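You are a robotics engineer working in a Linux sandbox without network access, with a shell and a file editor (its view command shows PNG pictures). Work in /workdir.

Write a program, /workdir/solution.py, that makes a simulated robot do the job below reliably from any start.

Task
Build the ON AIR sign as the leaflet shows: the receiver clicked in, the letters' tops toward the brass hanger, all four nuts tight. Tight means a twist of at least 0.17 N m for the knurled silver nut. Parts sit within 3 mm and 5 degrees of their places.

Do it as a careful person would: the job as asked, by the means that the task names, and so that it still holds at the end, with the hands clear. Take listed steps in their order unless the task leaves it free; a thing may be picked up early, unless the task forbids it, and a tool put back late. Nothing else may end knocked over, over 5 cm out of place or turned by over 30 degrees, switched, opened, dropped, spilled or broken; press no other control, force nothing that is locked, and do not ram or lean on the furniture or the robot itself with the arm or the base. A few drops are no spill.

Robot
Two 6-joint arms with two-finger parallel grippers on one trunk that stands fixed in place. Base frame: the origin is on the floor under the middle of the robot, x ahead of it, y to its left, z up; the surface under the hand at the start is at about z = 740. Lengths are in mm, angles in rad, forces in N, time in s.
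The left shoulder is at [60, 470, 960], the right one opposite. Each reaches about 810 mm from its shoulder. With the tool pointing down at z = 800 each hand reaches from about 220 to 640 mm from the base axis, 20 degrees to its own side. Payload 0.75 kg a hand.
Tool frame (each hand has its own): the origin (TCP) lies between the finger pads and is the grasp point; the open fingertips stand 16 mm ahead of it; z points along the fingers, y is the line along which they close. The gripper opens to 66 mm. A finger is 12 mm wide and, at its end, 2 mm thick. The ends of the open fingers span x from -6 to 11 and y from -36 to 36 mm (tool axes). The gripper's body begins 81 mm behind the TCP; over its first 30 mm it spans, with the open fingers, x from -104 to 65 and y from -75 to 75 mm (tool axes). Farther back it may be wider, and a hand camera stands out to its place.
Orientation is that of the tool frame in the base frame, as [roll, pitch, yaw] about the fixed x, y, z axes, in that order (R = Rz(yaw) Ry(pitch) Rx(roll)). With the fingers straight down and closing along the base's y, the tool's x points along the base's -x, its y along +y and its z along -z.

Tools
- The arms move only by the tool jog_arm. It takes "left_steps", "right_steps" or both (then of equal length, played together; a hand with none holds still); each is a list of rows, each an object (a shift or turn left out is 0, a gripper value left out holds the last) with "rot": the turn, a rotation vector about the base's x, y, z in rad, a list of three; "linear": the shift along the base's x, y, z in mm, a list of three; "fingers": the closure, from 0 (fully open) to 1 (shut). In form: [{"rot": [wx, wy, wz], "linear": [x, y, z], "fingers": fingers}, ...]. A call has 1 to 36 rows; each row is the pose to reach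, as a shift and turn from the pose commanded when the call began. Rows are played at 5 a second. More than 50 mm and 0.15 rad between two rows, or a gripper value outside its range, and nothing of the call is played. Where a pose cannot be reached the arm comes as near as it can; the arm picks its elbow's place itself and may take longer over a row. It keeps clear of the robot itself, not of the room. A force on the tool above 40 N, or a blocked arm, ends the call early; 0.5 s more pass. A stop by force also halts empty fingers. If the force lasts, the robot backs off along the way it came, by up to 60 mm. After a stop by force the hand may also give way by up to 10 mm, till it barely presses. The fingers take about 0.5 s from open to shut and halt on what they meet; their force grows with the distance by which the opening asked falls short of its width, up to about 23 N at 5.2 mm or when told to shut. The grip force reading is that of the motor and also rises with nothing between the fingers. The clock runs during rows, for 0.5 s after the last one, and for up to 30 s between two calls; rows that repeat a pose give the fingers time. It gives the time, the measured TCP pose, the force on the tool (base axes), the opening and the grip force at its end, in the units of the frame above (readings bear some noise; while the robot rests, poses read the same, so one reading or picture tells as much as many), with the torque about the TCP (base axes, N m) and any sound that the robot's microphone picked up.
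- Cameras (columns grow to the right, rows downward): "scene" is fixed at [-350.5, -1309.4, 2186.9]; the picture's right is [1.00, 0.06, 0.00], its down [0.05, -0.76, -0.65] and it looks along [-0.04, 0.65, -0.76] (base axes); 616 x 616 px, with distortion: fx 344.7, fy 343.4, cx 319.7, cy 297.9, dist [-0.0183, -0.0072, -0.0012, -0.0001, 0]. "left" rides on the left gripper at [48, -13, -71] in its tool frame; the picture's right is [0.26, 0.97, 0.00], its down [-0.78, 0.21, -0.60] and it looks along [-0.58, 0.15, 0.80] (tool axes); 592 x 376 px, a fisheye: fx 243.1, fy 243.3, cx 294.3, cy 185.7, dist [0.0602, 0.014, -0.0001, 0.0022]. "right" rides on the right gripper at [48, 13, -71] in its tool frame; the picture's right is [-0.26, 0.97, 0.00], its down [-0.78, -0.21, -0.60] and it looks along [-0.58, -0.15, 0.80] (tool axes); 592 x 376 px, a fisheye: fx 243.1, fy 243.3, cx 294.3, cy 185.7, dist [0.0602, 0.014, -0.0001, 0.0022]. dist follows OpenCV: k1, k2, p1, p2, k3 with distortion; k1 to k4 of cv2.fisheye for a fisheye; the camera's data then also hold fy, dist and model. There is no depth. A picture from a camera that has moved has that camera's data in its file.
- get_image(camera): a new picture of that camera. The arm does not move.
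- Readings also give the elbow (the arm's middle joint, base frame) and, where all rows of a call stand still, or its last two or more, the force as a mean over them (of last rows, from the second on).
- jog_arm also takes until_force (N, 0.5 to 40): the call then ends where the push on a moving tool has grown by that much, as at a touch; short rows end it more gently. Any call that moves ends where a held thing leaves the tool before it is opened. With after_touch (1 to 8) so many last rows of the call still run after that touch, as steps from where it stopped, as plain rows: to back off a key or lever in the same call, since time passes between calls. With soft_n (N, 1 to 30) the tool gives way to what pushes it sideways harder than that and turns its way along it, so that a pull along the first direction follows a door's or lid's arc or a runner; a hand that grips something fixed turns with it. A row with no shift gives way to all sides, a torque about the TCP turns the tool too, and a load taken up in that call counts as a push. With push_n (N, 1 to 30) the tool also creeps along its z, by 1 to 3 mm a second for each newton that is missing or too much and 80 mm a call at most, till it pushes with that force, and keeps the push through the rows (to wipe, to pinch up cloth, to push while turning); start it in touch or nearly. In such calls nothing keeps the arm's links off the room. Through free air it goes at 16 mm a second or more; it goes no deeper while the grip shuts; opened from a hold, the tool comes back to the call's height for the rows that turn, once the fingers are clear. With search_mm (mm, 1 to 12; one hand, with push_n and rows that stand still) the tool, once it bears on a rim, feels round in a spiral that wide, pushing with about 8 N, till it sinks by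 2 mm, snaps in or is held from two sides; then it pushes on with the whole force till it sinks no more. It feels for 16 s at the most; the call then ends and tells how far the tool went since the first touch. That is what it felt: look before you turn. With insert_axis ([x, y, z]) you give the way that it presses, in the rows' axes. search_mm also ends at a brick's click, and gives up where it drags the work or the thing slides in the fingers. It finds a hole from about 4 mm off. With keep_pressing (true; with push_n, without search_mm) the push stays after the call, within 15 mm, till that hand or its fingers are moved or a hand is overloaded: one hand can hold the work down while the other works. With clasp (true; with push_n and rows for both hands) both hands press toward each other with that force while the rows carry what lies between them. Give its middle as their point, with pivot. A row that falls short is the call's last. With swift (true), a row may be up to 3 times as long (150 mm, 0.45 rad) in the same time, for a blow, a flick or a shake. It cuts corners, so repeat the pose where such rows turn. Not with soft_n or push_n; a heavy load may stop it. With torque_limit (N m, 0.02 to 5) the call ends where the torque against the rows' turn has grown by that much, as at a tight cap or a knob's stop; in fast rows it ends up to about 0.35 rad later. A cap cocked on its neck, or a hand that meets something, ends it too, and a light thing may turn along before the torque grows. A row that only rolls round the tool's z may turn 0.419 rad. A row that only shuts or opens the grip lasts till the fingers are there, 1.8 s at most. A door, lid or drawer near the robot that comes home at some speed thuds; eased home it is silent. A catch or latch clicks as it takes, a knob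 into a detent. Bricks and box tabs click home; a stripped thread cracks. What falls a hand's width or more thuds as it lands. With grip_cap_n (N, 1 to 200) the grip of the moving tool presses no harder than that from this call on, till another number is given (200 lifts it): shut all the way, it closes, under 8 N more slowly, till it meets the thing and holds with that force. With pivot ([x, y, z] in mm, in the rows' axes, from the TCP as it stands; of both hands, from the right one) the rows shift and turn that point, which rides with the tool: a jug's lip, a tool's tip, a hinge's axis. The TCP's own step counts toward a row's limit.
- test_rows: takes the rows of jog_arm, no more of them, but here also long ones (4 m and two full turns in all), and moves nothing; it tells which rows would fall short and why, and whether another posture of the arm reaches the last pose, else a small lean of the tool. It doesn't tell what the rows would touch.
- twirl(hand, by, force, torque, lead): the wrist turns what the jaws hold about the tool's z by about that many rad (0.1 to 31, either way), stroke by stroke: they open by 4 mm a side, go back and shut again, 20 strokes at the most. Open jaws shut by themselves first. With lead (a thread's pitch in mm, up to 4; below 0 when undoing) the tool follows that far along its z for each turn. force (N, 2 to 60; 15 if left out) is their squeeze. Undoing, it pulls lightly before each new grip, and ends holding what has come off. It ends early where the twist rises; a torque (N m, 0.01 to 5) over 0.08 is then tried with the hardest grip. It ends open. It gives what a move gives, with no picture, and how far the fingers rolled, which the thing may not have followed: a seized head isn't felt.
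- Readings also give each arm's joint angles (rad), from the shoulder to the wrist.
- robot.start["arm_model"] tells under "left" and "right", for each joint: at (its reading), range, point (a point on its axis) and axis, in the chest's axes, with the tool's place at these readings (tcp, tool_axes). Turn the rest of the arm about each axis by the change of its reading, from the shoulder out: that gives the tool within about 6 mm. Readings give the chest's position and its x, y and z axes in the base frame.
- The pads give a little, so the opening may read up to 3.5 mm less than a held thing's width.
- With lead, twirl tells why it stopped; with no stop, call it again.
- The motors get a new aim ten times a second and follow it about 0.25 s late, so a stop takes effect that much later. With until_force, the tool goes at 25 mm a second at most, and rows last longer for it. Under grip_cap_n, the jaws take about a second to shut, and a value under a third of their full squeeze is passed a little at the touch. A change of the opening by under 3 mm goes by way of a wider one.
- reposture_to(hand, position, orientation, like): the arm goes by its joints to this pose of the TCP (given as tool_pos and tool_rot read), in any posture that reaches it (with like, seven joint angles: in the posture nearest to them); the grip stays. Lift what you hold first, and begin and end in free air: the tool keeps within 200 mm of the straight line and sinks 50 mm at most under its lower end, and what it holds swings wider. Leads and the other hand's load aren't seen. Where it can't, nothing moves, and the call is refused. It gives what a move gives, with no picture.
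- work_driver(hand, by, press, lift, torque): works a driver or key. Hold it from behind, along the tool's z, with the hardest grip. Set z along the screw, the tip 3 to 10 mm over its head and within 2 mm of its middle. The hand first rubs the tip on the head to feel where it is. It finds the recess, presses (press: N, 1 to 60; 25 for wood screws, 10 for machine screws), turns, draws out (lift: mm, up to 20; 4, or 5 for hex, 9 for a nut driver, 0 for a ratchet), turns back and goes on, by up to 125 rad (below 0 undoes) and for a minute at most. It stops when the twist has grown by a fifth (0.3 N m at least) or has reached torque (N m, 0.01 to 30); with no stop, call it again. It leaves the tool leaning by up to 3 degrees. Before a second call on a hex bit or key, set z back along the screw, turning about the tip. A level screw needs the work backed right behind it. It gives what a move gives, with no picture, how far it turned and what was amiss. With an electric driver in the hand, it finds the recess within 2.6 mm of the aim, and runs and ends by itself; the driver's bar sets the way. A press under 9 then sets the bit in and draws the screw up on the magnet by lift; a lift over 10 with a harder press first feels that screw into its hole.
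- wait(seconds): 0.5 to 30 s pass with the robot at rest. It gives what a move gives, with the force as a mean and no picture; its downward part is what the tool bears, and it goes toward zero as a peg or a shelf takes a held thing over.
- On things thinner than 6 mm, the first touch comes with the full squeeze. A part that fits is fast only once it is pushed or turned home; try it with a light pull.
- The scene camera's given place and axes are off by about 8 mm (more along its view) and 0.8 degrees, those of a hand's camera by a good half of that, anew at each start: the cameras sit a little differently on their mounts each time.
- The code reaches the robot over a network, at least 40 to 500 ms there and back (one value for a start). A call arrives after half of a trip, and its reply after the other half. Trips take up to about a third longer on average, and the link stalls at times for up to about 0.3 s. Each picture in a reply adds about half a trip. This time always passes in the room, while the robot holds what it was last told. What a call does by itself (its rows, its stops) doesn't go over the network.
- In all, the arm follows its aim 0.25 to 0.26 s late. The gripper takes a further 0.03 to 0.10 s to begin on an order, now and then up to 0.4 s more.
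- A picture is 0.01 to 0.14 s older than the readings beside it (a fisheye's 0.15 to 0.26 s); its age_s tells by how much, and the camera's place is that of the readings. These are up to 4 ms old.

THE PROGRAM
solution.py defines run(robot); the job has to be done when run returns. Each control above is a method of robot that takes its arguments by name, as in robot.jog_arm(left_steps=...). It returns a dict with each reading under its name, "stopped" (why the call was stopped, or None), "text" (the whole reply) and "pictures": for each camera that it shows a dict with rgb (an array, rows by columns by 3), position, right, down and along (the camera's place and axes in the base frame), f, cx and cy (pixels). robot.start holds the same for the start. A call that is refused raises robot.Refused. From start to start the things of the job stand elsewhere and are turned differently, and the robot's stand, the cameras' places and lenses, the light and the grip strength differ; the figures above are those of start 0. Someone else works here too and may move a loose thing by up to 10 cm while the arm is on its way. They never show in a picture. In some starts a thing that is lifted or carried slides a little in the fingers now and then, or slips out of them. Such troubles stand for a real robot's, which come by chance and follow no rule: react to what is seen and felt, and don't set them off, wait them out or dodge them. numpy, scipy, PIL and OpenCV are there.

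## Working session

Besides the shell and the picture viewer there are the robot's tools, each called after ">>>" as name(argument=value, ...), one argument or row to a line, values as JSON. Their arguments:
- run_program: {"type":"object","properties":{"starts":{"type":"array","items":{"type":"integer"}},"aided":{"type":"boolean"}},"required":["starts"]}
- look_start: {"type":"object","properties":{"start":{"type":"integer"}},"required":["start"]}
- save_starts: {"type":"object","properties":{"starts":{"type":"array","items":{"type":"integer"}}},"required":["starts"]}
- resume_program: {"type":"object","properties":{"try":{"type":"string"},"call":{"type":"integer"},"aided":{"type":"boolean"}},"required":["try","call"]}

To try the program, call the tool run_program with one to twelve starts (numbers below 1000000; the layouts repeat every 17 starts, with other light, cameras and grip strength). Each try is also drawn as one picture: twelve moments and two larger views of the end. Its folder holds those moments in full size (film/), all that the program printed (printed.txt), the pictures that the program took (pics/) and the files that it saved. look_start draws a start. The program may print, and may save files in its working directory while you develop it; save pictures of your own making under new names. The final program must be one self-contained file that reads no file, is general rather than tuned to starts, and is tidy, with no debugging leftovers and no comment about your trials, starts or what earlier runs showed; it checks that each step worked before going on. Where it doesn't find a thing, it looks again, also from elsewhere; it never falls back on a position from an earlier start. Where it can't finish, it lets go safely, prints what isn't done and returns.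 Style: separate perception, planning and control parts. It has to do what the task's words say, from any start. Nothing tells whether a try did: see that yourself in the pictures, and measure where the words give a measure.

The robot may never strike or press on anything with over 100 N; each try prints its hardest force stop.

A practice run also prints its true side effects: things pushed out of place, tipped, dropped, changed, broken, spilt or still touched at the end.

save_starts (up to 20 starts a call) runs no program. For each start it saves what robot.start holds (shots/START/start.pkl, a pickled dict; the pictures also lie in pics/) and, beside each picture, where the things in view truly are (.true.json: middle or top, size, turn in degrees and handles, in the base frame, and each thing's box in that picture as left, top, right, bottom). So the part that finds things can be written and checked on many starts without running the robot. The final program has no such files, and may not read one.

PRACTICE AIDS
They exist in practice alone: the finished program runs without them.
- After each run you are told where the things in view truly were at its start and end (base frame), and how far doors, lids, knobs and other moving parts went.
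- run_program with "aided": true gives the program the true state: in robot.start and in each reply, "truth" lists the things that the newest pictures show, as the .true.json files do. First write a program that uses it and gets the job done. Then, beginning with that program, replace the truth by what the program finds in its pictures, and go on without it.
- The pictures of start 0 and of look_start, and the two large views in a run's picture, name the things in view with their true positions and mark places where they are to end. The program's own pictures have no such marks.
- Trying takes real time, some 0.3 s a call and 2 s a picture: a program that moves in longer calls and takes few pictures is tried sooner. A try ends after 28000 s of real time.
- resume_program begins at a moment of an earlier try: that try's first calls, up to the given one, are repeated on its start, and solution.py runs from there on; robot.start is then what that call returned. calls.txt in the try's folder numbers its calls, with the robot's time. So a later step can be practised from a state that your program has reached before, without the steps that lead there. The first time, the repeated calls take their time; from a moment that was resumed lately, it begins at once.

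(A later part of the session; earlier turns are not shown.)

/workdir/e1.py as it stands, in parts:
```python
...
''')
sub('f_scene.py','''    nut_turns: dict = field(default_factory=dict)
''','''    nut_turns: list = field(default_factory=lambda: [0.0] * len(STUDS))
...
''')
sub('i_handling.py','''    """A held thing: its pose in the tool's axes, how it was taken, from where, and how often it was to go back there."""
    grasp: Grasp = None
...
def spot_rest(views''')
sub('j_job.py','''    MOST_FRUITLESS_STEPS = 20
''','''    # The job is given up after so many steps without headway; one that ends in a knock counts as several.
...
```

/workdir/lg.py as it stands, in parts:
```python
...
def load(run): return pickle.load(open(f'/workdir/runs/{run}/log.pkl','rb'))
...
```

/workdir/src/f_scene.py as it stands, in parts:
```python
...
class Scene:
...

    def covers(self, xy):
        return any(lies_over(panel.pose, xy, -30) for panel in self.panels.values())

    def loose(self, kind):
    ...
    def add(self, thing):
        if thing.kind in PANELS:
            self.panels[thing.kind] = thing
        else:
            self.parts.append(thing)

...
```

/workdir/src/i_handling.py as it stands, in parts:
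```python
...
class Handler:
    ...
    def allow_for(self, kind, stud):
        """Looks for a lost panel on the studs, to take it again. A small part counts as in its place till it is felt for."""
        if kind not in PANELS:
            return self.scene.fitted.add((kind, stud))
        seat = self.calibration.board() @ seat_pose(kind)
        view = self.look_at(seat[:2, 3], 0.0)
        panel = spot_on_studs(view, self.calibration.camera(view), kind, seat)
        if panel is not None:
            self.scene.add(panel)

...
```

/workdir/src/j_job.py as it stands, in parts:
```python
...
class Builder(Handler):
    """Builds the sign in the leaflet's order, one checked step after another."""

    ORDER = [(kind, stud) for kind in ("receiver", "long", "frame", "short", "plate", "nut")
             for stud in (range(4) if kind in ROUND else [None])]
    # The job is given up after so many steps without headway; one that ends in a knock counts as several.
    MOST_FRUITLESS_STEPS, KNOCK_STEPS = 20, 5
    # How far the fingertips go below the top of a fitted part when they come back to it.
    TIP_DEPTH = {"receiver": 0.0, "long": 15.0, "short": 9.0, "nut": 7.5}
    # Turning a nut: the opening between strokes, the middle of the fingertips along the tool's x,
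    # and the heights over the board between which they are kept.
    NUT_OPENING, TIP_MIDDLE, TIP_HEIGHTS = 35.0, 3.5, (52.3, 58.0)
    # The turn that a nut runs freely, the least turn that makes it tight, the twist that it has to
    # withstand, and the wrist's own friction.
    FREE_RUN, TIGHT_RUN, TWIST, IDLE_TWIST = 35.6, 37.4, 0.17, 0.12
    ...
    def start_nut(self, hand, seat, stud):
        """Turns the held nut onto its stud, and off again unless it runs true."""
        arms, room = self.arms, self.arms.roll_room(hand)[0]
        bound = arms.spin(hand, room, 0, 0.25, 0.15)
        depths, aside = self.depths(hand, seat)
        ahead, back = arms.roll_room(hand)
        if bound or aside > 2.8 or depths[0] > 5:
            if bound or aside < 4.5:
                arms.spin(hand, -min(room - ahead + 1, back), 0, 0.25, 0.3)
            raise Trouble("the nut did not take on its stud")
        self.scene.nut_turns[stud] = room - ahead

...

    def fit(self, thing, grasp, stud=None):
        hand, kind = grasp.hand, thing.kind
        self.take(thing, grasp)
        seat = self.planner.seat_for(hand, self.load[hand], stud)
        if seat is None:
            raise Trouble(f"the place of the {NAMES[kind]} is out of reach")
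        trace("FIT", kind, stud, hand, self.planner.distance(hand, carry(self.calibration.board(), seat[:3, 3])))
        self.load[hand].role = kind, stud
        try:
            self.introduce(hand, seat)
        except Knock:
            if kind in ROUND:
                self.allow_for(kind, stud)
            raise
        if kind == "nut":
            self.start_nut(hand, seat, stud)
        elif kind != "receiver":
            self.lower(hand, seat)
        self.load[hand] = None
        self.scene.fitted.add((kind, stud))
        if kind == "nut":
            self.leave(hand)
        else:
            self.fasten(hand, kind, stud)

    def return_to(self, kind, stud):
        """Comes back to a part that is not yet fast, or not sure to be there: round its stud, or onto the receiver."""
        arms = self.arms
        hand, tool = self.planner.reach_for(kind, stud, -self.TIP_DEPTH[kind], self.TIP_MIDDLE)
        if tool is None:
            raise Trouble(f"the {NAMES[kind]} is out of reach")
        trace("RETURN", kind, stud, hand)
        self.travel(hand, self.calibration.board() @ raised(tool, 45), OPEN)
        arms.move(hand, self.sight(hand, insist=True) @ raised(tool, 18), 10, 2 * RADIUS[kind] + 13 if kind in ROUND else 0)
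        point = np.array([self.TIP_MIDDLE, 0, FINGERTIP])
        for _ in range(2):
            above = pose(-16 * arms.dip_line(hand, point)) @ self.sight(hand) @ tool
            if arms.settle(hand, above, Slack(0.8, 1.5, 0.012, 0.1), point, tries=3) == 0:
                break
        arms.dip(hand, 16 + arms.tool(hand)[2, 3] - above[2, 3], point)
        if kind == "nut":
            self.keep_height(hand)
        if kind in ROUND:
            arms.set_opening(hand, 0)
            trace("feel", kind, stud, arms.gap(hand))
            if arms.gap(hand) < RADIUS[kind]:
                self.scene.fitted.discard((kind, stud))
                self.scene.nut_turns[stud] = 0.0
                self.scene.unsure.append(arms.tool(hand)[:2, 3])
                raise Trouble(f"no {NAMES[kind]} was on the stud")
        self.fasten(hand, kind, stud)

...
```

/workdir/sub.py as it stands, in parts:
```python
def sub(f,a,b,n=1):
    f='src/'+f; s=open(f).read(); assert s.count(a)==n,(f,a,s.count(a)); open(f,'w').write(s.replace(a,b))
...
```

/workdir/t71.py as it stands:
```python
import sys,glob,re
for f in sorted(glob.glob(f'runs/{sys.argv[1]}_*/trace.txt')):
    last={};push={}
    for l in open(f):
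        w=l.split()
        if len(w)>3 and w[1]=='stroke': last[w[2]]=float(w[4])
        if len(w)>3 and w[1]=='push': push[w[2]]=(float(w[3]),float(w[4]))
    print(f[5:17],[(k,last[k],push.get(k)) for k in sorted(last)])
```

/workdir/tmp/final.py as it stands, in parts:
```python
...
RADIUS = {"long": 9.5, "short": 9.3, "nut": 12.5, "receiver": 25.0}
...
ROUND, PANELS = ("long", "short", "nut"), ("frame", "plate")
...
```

```bash
cd /workdir; grep -n "SETBACK" runs/026_start619/trace.txt | cut -c1-150; for n in $(grep "SETBACK.*force" runs/026_start619/trace.txt | cut -d' ' -f1 | head -2); do echo ----; awk -v n=$n '$1>=n-16 && $1<=n+3' runs/026_start619/trace.txt | cut -c1-240; done; python t71.py 026 2>&1 | tail -20
```

```text
161:154 SETBACK test: lost receiver after aim t 258.10
232:217 SETBACK test: lost long after dip t 354.10
253:239 SETBACK the left arm stopped in row 1 (left hand): the force on the tool passed its limit at 40 N t 394.30
328:307 SETBACK no long silver spacer was on the stud t 509.00
443:398 SETBACK test: lost frame on tips t 658.40
502:442 SETBACK test: lost frame after dip t 719.80
599:517 SETBACK test: lost short after aim t 835.10
793:672 SETBACK test: lost plate on tips t 1082.40
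839:709 SETBACK test: lost plate after dip t 1136.30
942:790 SETBACK test: lost nut after spin t 1255.50
1025:866 SETBACK the right arm stopped in row 4 (right hand): the force on the tool passed its limit at 40 N t 1422.40
1048:889 SETBACK no knurled nut was on the stud t 1470.40
1143:968 SETBACK the right arm stopped in row 5 (right hand): the force on the tool passed its limit at 40 N t 1598.50
1207:1033 SETBACK no knurled nut was on the stud t 1745.10
1426:1237 SETBACK test: lost nut after dip t 2100.20
----
223 moved left [292.59 146.71 915.  ] by 259.24 miss [ 1.11 -1.01 -1.51] [ 0.23 -0.29 -0.3 ]
225 moved left [262.56 127.1  915.  ] by 510.21 miss [0.52 0.23 1.15] [ 0.13 -0.25  0.27]
226 parts long(294,-101)0.5 short(337,-119)0.4 long(304,-161)0.3 nut(401,-119)1.4 short(461,-197)1.4 short(418,357)0.9 long(423,415)0.6 short(624,303)0.6 nut(636,171)0.2 nut(389,-178)1.0 nut(360,336)1.0
226 STEP long [0, 1, 2, 3] t 372.40
226 RETURN long 0 left
227 moved left [285.32 120.92 825.35] by 781.56 miss [-0.76  1.1  -1.32] [ 0.37 -0.27  0.13]
228 board left 129 0.85 [-0.75 -0.54  0.23] [-0.19  0.33  0.15]
229 moved left [285.42 120.32 797.94] by 25.79 miss [ 2.54 -1.96  1.01] [-0.06  0.03  0.26]
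230 board left 115 0.91 [-0.52  0.01  0.21] [-0.16  0.2  -0.02]
231 nudge [  0.    14.91 -16.55   0.     0.     0.  ] [ -3.    18.42 -24.05   3.35   7.85  -7.41] [1.6  0.13 0.14]
232 nudge [3.28 0.   0.   0.   0.   0.  ] [ 0.18  0.1  -1.53 -0.01  1.42  0.18] [ 1.7  -0.17  0.44]
233 nudge [3.1 0.  2.8 0.  0.  0. ] [ -0.73  -0.41   2.69   6.4    5.19 -10.95] [-0.08  1.22 -0.01]
234 board left 108 0.94 [-0.15 -0.21  0.14] [-0.16  0.22  0.08]
235 nudge [ 0.    0.   -5.21  0.    0.    0.  ] [ -2.71   1.75 -16.88   1.17   6.52  -6.12] [ 2.49 -2.57  2.82]
236 nudge [0.  0.  7.5 0.  0.  0. ] [-0.22  0.77  3.75  2.33  8.72 -2.69] [0.3  0.26 1.62]
237 nudge [  0.     0.     7.31   0.   -14.31   0.  ] [  0.03   0.77   3.37   1.7  -13.07  -6.16] [ 0.8  -0.99  0.54]
239 jog left {} [288.84 116.32 796.09] [0.4, -1.1, 0.4] 16.60 stops so far: 1, the hardest at 40 N | stopped in row 1 (left hand): the force on the tool passed its limit at 40 N (the readings are from after the stop); the commanded pose is 
239 SETBACK the left arm stopped in row 1 (left hand): the force on the tool passed its limit at 40 N t 394.30
242 moved left [288.95 116.02 850.  ] by 53.82 miss [-0.99  0.93 -0.9 ] [ 0.4  -0.16  0.01]
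----
850 moved right [284.63 -49.24 847.34] by 459.00 miss [0.19 2.37 0.13] [-0.12 -0.32 -0.44]
851 held nut 32 0.78 [ 0.11 -0.16  3.85] [-0.24 -0.16  0.49] [ 0. -0.  0.]
851 board right 166 0.94 [ 0.93 -0.43  0.25] [-0.28  0.   -0.19]
852 moved right [284.21 -48.02 831.78] by 15.44 miss [0.02 0.94 0.45] [-0.04 -0.15 -0.18]
853 held nut 32 0.78 [ 0.03 -0.17  4.01] [ 0.06  0.05 -0.16] [ 0. -0. -0.]
853 board right 161 0.89 [ 1.4  -0.9   0.48] [-0.41 -0.1  -0.09]
854 nudge [ 0.    6.84 -3.97  0.    0.    0.  ] [ 0.08 -0.68  1.47  0.71 -3.71 -1.48] [-0.55  0.22  2.2 ]
855 nudge [-1.21  5.94 -2.56  0.    0.    0.  ] [-0.28  1.7  -0.02  0.81 -4.43 -0.59] [-0.22  0.86  1.39]
856 nudge [-1.22  0.    0.    0.    0.    0.  ] [ 0.29  0.27 -0.54 -0.82  3.01  0.64] [-0.44  0.41  1.4 ]
857 held nut 32 0.78 [ 0.02 -0.16  4.03] [ 0.    0.01 -0.02] [ 0. -0. -0.]
857 board right 161 0.90 [-0.67 -0.26  0.02] [-0.39  0.13  0.  ]
858 nudge [-1.32  0.    2.04  0.    0.    0.  ] [-0.77 -1.86  7.74  4.29 -1.16 -3.63] [-1.58 -0.68  0.1 ]
859 nudge [-2.26  0.   -4.88  0.    0.    0.  ] [-2.61  0.35 -7.15 -0.07 -9.35 -1.44] [1.69 2.78 1.84]
860 nudge [0.   0.   9.63 0.   0.   0.  ] [ 0.69  0.55 12.81 -1.18  1.07  2.26] [-0.74 -1.59 -1.79]
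861 held nut 32 0.84 [ 0.06 -0.16  3.94] [-0.03 -0.02  0.09] [ 0. -0. -0.]
861 board right 147 0.86 [-1.14  0.11 -0.02] [-0.08  0.24  0.32]
862 nudge [-1.39  0.   -4.    0.    0.    0.  ] [-2.83 -0.64 -5.42  2.89  1.83 -2.98] [ 0.05 -0.19 -0.55]
863 held nut 32 0.78 [ 0.13 -0.16  3.81] [-0.05 -0.05  0.13] [ 0. -0.  0.]
863 board right 149 0.90 [-0.36 -0.36 -0.  ] [-0.3   0.14 -0.19]
864 nudge [1.9 0.  0.  0.  0.  0. ] [-0.73 -0.7   0.81  5.51 -4.99 -7.92] [ 0.29  0.06 -0.08]
865 held nut 32 0.81 [ 0.13 -0.16  3.8 ] [-0.   -0.01  0.01] [ 0. -0.  0.]
865 board right 152 0.88 [-0.17 -0.33  0.03] [-0.27  0.12  0.01]
865 aim nut 1.90 h 2.8 [ 0.2  -0.18 -0.  ] yaw -0.12
866 jog right {} [285.1  -48.29 825.82] [0.3, 0.3, -2.2] 23.00 stops so far: 2, the hardest at 40 N | stopped in row 4 (right hand): the force on the tool passed its limit at 40 N (the readings are from after the stop); the commanded pose i
866 SETBACK the right arm stopped in row 4 (right hand): the force on the tool passed its limit at 40 N t 1422.40
867 moved right [285.1  -48.29 850.  ] by 24.18 miss [-0.82 -1.86 -2.49] [-0.35  0.16  0.04]
868 moved right [ 390.68 -179.69  782.8 ] by 474.18 miss [0.24 0.55 1.34] [ 0.14 -0.09 -0.3 ]
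869 held nut 32 0.94 [ 0.42 -0.11  3.93] [-0.24 -0.17 -0.13] [-0. -0. -0.]
026_start612 [('0', 38.27, (0.29, 24.0)), ('1', 38.24, (0.29, 24.0)), ('2', 36.37, (0.3, 24.0)), ('3', 34.5, (0.29, 23.5))]
026_start616 [('0', 38.71, (0.22, 23.9)), ('1', 38.48, (0.11, 23.7)), ('2', 36.41, (0.29, 23.7)), ('3', 34.08, (0.41, 23.7))]
026_start619 [('0', 38.45, (0.24, 24.1)), ('1', 33.95, (0.25, 23.8)), ('2', 37.59, (0.39, 24.1)), ('3', 38.25, (0.3, 23.8))]
026_start628 [('0', 36.48, (0.32, 23.8)), ('1', 33.83, (0.1, 23.5)), ('2', 38.01, (0.37, 24.1)), ('3', 38.13, (0.25, 23.8))]
```

View /workdir/runs/026_start619/film.png

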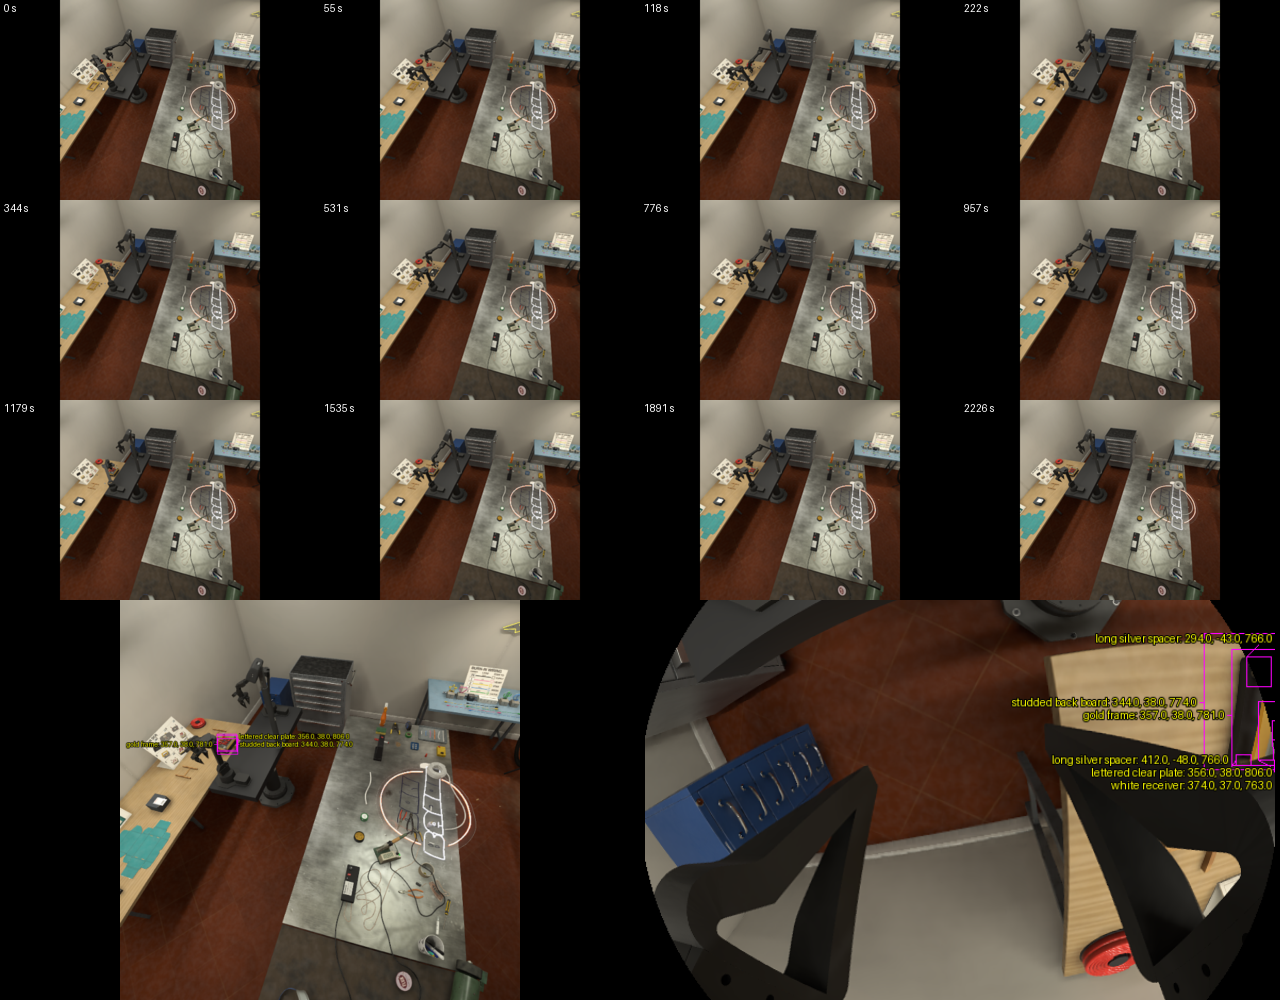

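```bash
cd /workdir; cat > t83.py <<'E'
import pickle,sys,numpy as np,cv2
st,log=pickle.load(open('runs/026_start619/log.pkl','rb'))
for i in list(range(233,242))+[864-1,866-1]:
    n,k,r=log[i]
    if n=='jog_arm':
        h='left' if 'left_steps' in k else 'right'
        print(i+1,np.round([x.get('linear',[0,0,0]) for x in k[h+'_steps']],1).tolist(),r[h+'_tool_pos'],r[h+'_wrist_force'],r[h+'_finger_gap'],r['stopped'])
        if r['stopped']: print(r['text'][:600])
ims=[log[i][2]['pictures']['left']['rgb'] for i in (227,233)]
cv2.imwrite('m1.png',np.hstack(ims)[:,:,::-1])
E
python t83.py; awk '$1>=239 && $1<=275' runs/026_start619/trace.txt | grep -v "nudge\|board\|parts" | cut -c1-200;  grep -h "feel" runs/026_*/trace.txt
```

```text
235 [[2.3, -2.9, 2.7], [2.7, -3.6, 3.3], [2.7, -3.6, 3.3], [2.7, -3.6, 3.3], [1.2, -1.1, 1.4]] [291.9, 104.1, 799.3] [-0.5, 2.2, 1.0] 31.7 None
236 [[-1.3, 3.0, -2.0], [-1.9, 4.0, -2.7], [-1.9, 4.0, -2.7], [-1.9, 4.0, -2.7], [-0.3, 1.5, -0.9]] [289.9, 106.8, 798.0] [-1.4, 2.5, 0.8] 31.7 None
237 [[-1.5, 2.2, -2.6], [-1.5, 2.2, -3.2], [-1.5, 2.2, -3.2], [-1.5, 2.2, -3.2], [-0.2, 0.1, -1.4]] [290.3, 105.7, 797.0] [-1.8, 2.2, 1.1] 31.7 None
238 [[-1.0, 1.3, -6.0], [-1.7, 2.5, -9.8], [-2.5, 3.7, -13.5], [-3.3, 4.9, -17.2], [-4.1, 6.2, -21.0], [-4.1, 6.2, -21.0], [-4.1, 6.2, -21.0], [-3.1, 4.6, -16.3]] [290.6, 105.4, 796.1] [-3.3, 3.2, 21.1] 32.0 None
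239 [[0, 0, 0], [0, 0, 0], [0, 0, 0]] [289.6, 108.0, 796.3] [0.4, -1.1, 0.4] 16.6 stopped in row 1 (left hand): the force on the tool passed its limit at 40 N (the readings are from after the stop); the commanded pose is now the measured one
t: 394.3
left_tool_pos: [289.6, 108.0, 796.3]
left_tool_rot: [3.114, 0.0, 0.454]
left_wrist_force: [0.4, -1.1, 0.4]
left_mean force: [-3.73, 5.69, 22.02]
left_moment: [0.1, 0.06, -0.01]
left_finger_gap: 16.6
left_finger_force: 0.0
left_joint angles: [1.004, 0.504, 0.0, 1.785, 0.003, 0.824, -1.686]
left_elbow: [166.0, 303.8, 1194.0]
right_tool_pos: [285.1, -400.3, 932.6]
right_tool_rot: [-3.136, -0.122, -3.066]
right_wrist_force: [0.1, -0.2, -1.0]
right_mean force: [-0.01, 0.27, -0.56]
right_moment: [-0.05, 0.01, 0.03]
right_finger_gap: 65.9
right_finger_force: 0.1
right_joint angles: [0.283, -
240 [[-0.1, -1.1, 0.8], [-0.1, -1.1, 0.8], [-0.1, -1.1, 0.8], [-0.1, -1.1, 0.8]] [289.4, 108.2, 796.3] [-0.4, 1.9, -0.4] 16.6 None
241 [[0, 0, 0], [0, 0, 0], [0, 0, 0]] [289.7, 107.7, 796.4] [1.4, -1.3, -0.9] 24.5 None
242 [[2.1, -3.2, 10.1], [2.0, -2.9, 18.2], [1.9, -2.5, 28.2], [2.0, -1.9, 38.2], [1.9, -1.5, 48.2], [1.8, -1.2, 56.2], [1.7, -1.1, 59.8], [1.7, -1.0, 60.8], [1.7, -1.0, 60.8], [1.7, -1.0, 60.8], [-0.3, 1.4, 54.1]] [289.1, 108.9, 849.1] [0.6, -0.8, -1.7] 24.5 None
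864 [[-1.9, 1.1, 0.3], [-2.2, 1.3, 0.3], [-2.2, 1.3, 0.3], [-2.2, 1.3, 0.3], [-0.7, 0.5, 0.3]] [288.3, -43.5, 830.9] [-1.8, -2.4, -0.8] 23.0 None
866 [[-0.5, -1.2, -6.9], [-0.7, -1.7, -9.1], [-1.0, -2.3, -11.4], [-1.3, -2.8, -13.6], [-1.6, -3.3, -15.8], [-1.6, -3.3, -15.8], [-1.6, -3.3, -15.8], [-0.8, -1.9, -9.8]] [287.9, -43.8, 827.1] [0.3, 0.3, -2.2] 23.0 stopped in row 4 (right hand): the force on the tool passed its limit at 40 N (the readings are from after the stop); the commanded pose is now the measured one
t: 1422.4
left_tool_pos: [286.6, 398.8, 928.5]
left_tool_rot: [-3.131, -0.103, 3.105]
left_wrist_force: [-0.1, -1.2, -0.2]
left_moment: [-0.05, 0.03, -0.01]
left_finger_gap: 65.9
left_finger_force: 0.1
left_joint angles: [0.276, -0.227, 0.0, 2.276, 0.037, 1.189, 0.223]
left_elbow: [51.0, 472.9, 1266.2]
right_tool_pos: [287.9, -43.8, 827.1]
right_tool_rot: [-3.117, -0.002, -1.005]
right_wrist_force: [0.3, 0.3, -2.2]
right_moment: [0.14, -0.08, -0.1]
right_finger_gap: 23.0
right_finger_force: 32.6
right_joint angles: [1.086, 0.599, 0.0, 1.487, -0.017, 1.037, -1.042]
right_elbow: [161.8, -277.0, 
239 jog left {} [288.84 116.32 796.09] [0.4, -1.1, 0.4] 16.60 stops so far: 1, the hardest at 40 N | stopped in row 1 (left hand): the force on the tool passed its limit at 40 N (the readings are from
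239 SETBACK the left arm stopped in row 1 (left hand): the force on the tool passed its limit at 40 N t 394.30
242 moved left [288.95 116.02 850.  ] by 53.82 miss [-0.99  0.93 -0.9 ] [ 0.4  -0.16  0.01]
243 moved left [332.01  58.21 915.  ] by 533.52 miss [-1.03  0.89 -0.33] [-0.2  -0.   -0.08]
244 STEP long [0, 1, 2, 3] t 404.60
244 RETURN long 0 left
245 moved left [287.27 120.51 825.35] by 863.25 miss [-0.4   0.11 -1.21] [0.02 0.04 0.33]
247 moved left [286.52 122.2  798.16] by 25.57 miss [-0.62 -1.13  1.57] [ 0.19 -0.33  0.24]
257 feel long 0 17.30
260 moved left [287.29 121.42 850.  ] by 69.22 miss [-2.2   2.05 -1.69] [ 0.07 -0.6  -0.49]
262 STEP long [1, 2, 3] t 434.30
262 TAKE long right [ 304.84 -161.92] lean 0.00 cost 0.00
264 moved left [280. 400. 930.] by 1176.56 miss [-1.03  0.69 -1.9 ] [-0.04 -0.31  0.04]
265 moved right [ 306.6  -160.15  836.35] by 268.54 miss [-0.8   0.54 -0.04] [-0.09 -0.09  0.02]
266 part long 50 1.00 [-1.47  1.08 -0.07]
266 newcomers
267 moved right [ 305.14 -159.07  801.35] by 34.77 miss [-0.2  -0.81  0.07] [-0.01 -0.1  -0.01]
268 part long 50 1.00 [ 0.27  0.52 -0.5 ]
269 moved right [ 305.41 -158.54  766.35] by 34.91 miss [-0.64  0.33  0.39] [-0.1   0.24 -0.46]
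270 part long 50 1.00 [-0.25  0.33 -0.88]
271 grip long 17.60 19.00
272 moved right [ 306.3  -156.84  806.6 ] by 40.00 miss [ 1.12 -0.01 -0.31] [ 0.15  0.11 -0.03]
273 held long 46 0.87 [ 3.63 -0.12  2.27] [ 0.55  0.39 -0.69] [ 0. -0. -0.]
273 FIT long 1 right 479.17
274 moved right [283.66 -48.25 856.3 ] by 793.75 miss [-2.13 -1.46  0.97] [-0.3   0.15  0.04]
275 held long 46 0.83 [ 3.84 -0.01  1.88] [-0.23 -0.06  0.39] [ 0. -0. -0.]
239 feel long 3 17.30
285 feel long 0 5.30
509 feel short 3 18.00
769 feel nut 3 23.50
940 feel nut 2 23.80
1020 feel nut 0 4.80
1076 feel nut 1 23.80
1147 feel nut 0 23.30
274 feel long 3 18.10
329 feel long 0 5.20
517 feel short 3 18.10
827 feel nut 3 24.10
937 feel nut 2 23.90
1020 feel nut 0 5.00
1081 feel nut 1 24.10
1166 feel nut 0 23.50
257 feel long 0 17.30
307 feel long 2 5.00
537 feel short 0 17.60
809 feel nut 0 23.40
889 feel nut 1 0.00
992 feel nut 1 23.80
1033 feel nut 2 0.00
1085 feel nut 2 23.80
1256 feel nut 3 23.80
291 feel long 0 17.40
340 feel long 2 5.00
583 feel short 0 17.90
914 feel nut 1 23.80
1049 feel nut 0 23.50
1096 feel nut 2 0.00
1148 feel nut 3 24.10
1229 feel nut 2 23.80
```

View /workdir/m1.png

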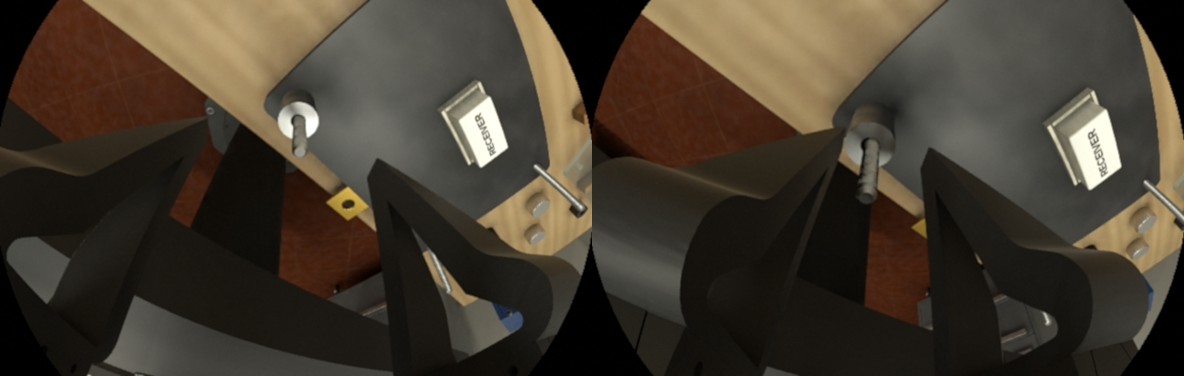

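```bash
cd /workdir; python - <<'E'
from sub import *
sub('j_job.py','10, 2 * RADIUS[kind] + 13 if kind in ROUND else 0)','10, self.NUT_OPENING + 3 if kind in ROUND else 0)')
sub('j_job.py','KNOCK_STEPS = 20, 5','KNOCK_STEPS = 20, 3')
sub('j_job.py','''        """Turns the held nut onto its stud, and off again unless it runs true."""''','''        """Turns the held nut onto its stud; and off again if it sits there but doesn't run true."""''')
sub('j_job.py','''    def fit(self, thing, grasp, stud=None):
''','''    def fit(self, thing, grasp, stud=None):
        """Takes a thing to its place. A knock over a stud may mean that a like part is on that already."""
''')
sub('i_handling.py','''            return self.scene.fitted.add((kind, stud))
        seat =''','''            self.scene.fitted.add((kind, stud))
            return
        seat =''')
sub('f_scene.py','''    def covers(self, xy):
''','''    def covers(self, xy):
        """Whether a loose panel lies well over this spot."""
''')
E
python final.py solution.py; diff old/final_025.py solution.py; cp solution.py old/final_027.py; rm -rf old/src_027; cp -r src old/src_027; python toy.py "[3,16]" 0.006; grep -n -i "test\|debug\|start [0-9]\|run [0-9]\|open(" solution.py | head
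```

```text
unused arg receiver_outline eye
2546 lines; longest 125 0
916c916
< def spot_panel(views, calibration, kind, area=BENCH):
---
> def spot_panel(views, calibration, kind):
919c919
<     for guess in spot_flat_things(views, calibration, kind, TABLE + (19 if kind == "frame" else 26), 3, area):
---
>     for guess in spot_flat_things(views, calibration, kind, TABLE + (19 if kind == "frame" else 26), 3):
934a935,941
> def spot_on_studs(view, camera, kind, seat):
>     """The frame or the plate, anywhere between its seat and the studs' tips; or None."""
>     fits = [refit_panel(view, camera, kind, raised(seat, height), 15) for height in np.arange(0, ENTRY[kind] + 1, 6)]
>     fits = [fit for fit in fits if fit is not None and fit.pose[2, 3] > seat[2, 3] - 5]
>     return Thing(kind, max(fits, key=lambda fit: fit.agreeing).pose) if fits else None
> 
> 
961c968,970
<     nut_turns: dict = field(default_factory=dict)
---
>     nut_turns: list = field(default_factory=lambda: [0.0] * len(STUDS))
>     # Parts that were lost on the way to their places, and may have fallen into them.
>     lost: list = field(default_factory=list)
980a990,993
>     def covers(self, xy):
>         """Whether a loose panel lies well over this spot."""
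>         return any(lies_over(panel.pose, xy, -30) for panel in self.panels.values())
> 
1655a1669,1672
> class Knock(Trouble):
>     """The tool ran into something."""
> 
> 
1757c1774
<             raise Trouble(f"the {hand} arm {stop.split(';')[0].split(' (the')[0]}")
---
>             raise (Trouble if "left the tool" in stop else Knock)(f"the {hand} arm {stop.split(';')[0].split(' (the')[0]}")
1889c1906,1907
<     """A held thing: its pose in the tool's axes, how it was taken, from where, and how often it was to go back there."""
---
>     """A held thing with its pose in the tool's axes. It has been sent back to its `source` `returns` times;
>     `role` is the part of the sign that it is to become."""
1892a1911
>     role: tuple = None
2101a2121,2122
>             if load.role:
>                 self.scene.lost.append(load.role)
2131a2153,2163
>     def allow_for(self, kind, stud):
>         """Looks for a lost panel on the studs, to take it again. A small part counts as in its place till it is felt for."""
>         if kind not in PANELS:
>             self.scene.fitted.add((kind, stud))
>             return
>         seat = self.calibration.board() @ seat_pose(kind)
>         view = self.look_at(seat[:2, 3], 0.0)
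>         panel = spot_on_studs(view, self.calibration.camera(view), kind, seat)
>         if panel is not None:
>             self.scene.add(panel)
> 
2136c2168,2170
<         if self.scene.bare is not None:
---
>         while self.scene.lost:
>             self.allow_for(*self.scene.lost.pop())
>         if self.scene.bare is not None and not self.scene.covers(self.calibration.board()[:2, 3]):
2155c2189,2192
<     MOST_FRUITLESS_STEPS = 20
---
>     # The job is given up after so many steps without headway; one that ends in a knock counts as several.
>     MOST_FRUITLESS_STEPS, KNOCK_STEPS = 20, 3
>     # How far the fingertips go below the top of a fitted part when they come back to it.
>     TIP_DEPTH = {"receiver": 0.0, "long": 15.0, "short": 9.0, "nut": 7.5}
2296c2333
<         """Turns the held nut onto its stud, and off again unless it runs true."""
---
>         """Turns the held nut onto its stud; and off again if it sits there but doesn't run true."""
2302c2339,2340
<             arms.spin(hand, -min(room - ahead + 1, back), 0, 0.25, 0.3)
---
>             if bound or aside < 4.5:
>                 arms.spin(hand, -min(room - ahead + 1, back), 0, 0.25, 0.3)
2366a2405
>         """Takes a thing to its place. A knock over a stud may mean that a like part is on that already."""
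2372c2411,2417
<         self.introduce(hand, seat)
---
>         self.load[hand].role = kind, stud
>         try:
>             self.introduce(hand, seat)
>         except Knock:
>             if kind in ROUND:
>                 self.allow_for(kind, stud)
>             raise
2385c2430
<         """Comes back to a part that is in its place but not yet fast: round a nut, or on top of the receiver."""
---
>         """Comes back to a part that is not yet fast, or not sure to be there: round its stud, or onto the receiver."""
2387c2432
<         hand, tool = self.planner.reach_for(kind, stud, -7.5 if kind == "nut" else 0.0, self.TIP_MIDDLE)
---
>         hand, tool = self.planner.reach_for(kind, stud, -self.TIP_DEPTH[kind], self.TIP_MIDDLE)
2391c2436
<         arms.move(hand, self.sight(hand, insist=True) @ raised(tool, 18), 10, self.NUT_OPENING + 3 if kind == "nut" else 0)
---
>         arms.move(hand, self.sight(hand, insist=True) @ raised(tool, 18), 10, self.NUT_OPENING + 3 if kind in ROUND else 0)
2399a2445
>         if kind in ROUND:
2401c2447
<             if arms.gap(hand) < RADIUS["nut"]:
---
>             if arms.gap(hand) < RADIUS[kind]:
2402a2449
>                 self.scene.nut_turns[stud] = 0.0
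2404c2451
<                 raise Trouble("the nut was no longer on its stud")
---
>                 raise Trouble(f"no {NAMES[kind]} was on the stud")
2475a2523
>                 fruitless += self.KNOCK_STEPS - 1 if isinstance(trouble, Knock) else 0
3 undone 0 {'the left arm left the tool': 1, 'the left arm force': 1, "the knurled nut didn't stay where it was put": 1, 'the right arm force': 1}  t 1377 cpu 8
16 undone 0 {'something lay where the long silver spacer w': 1, "the long silver spacer didn't stay where it ": 1, 'something lay where the short black spacer w': 1, 'the left arm left the tool': 1, 'the left arm force': 2, 'the right arm force': 2, 'the back board was no longer in its place': 1}  t 1620 cpu 19
1287:        """The greatest height within `margin` of each point."""
```

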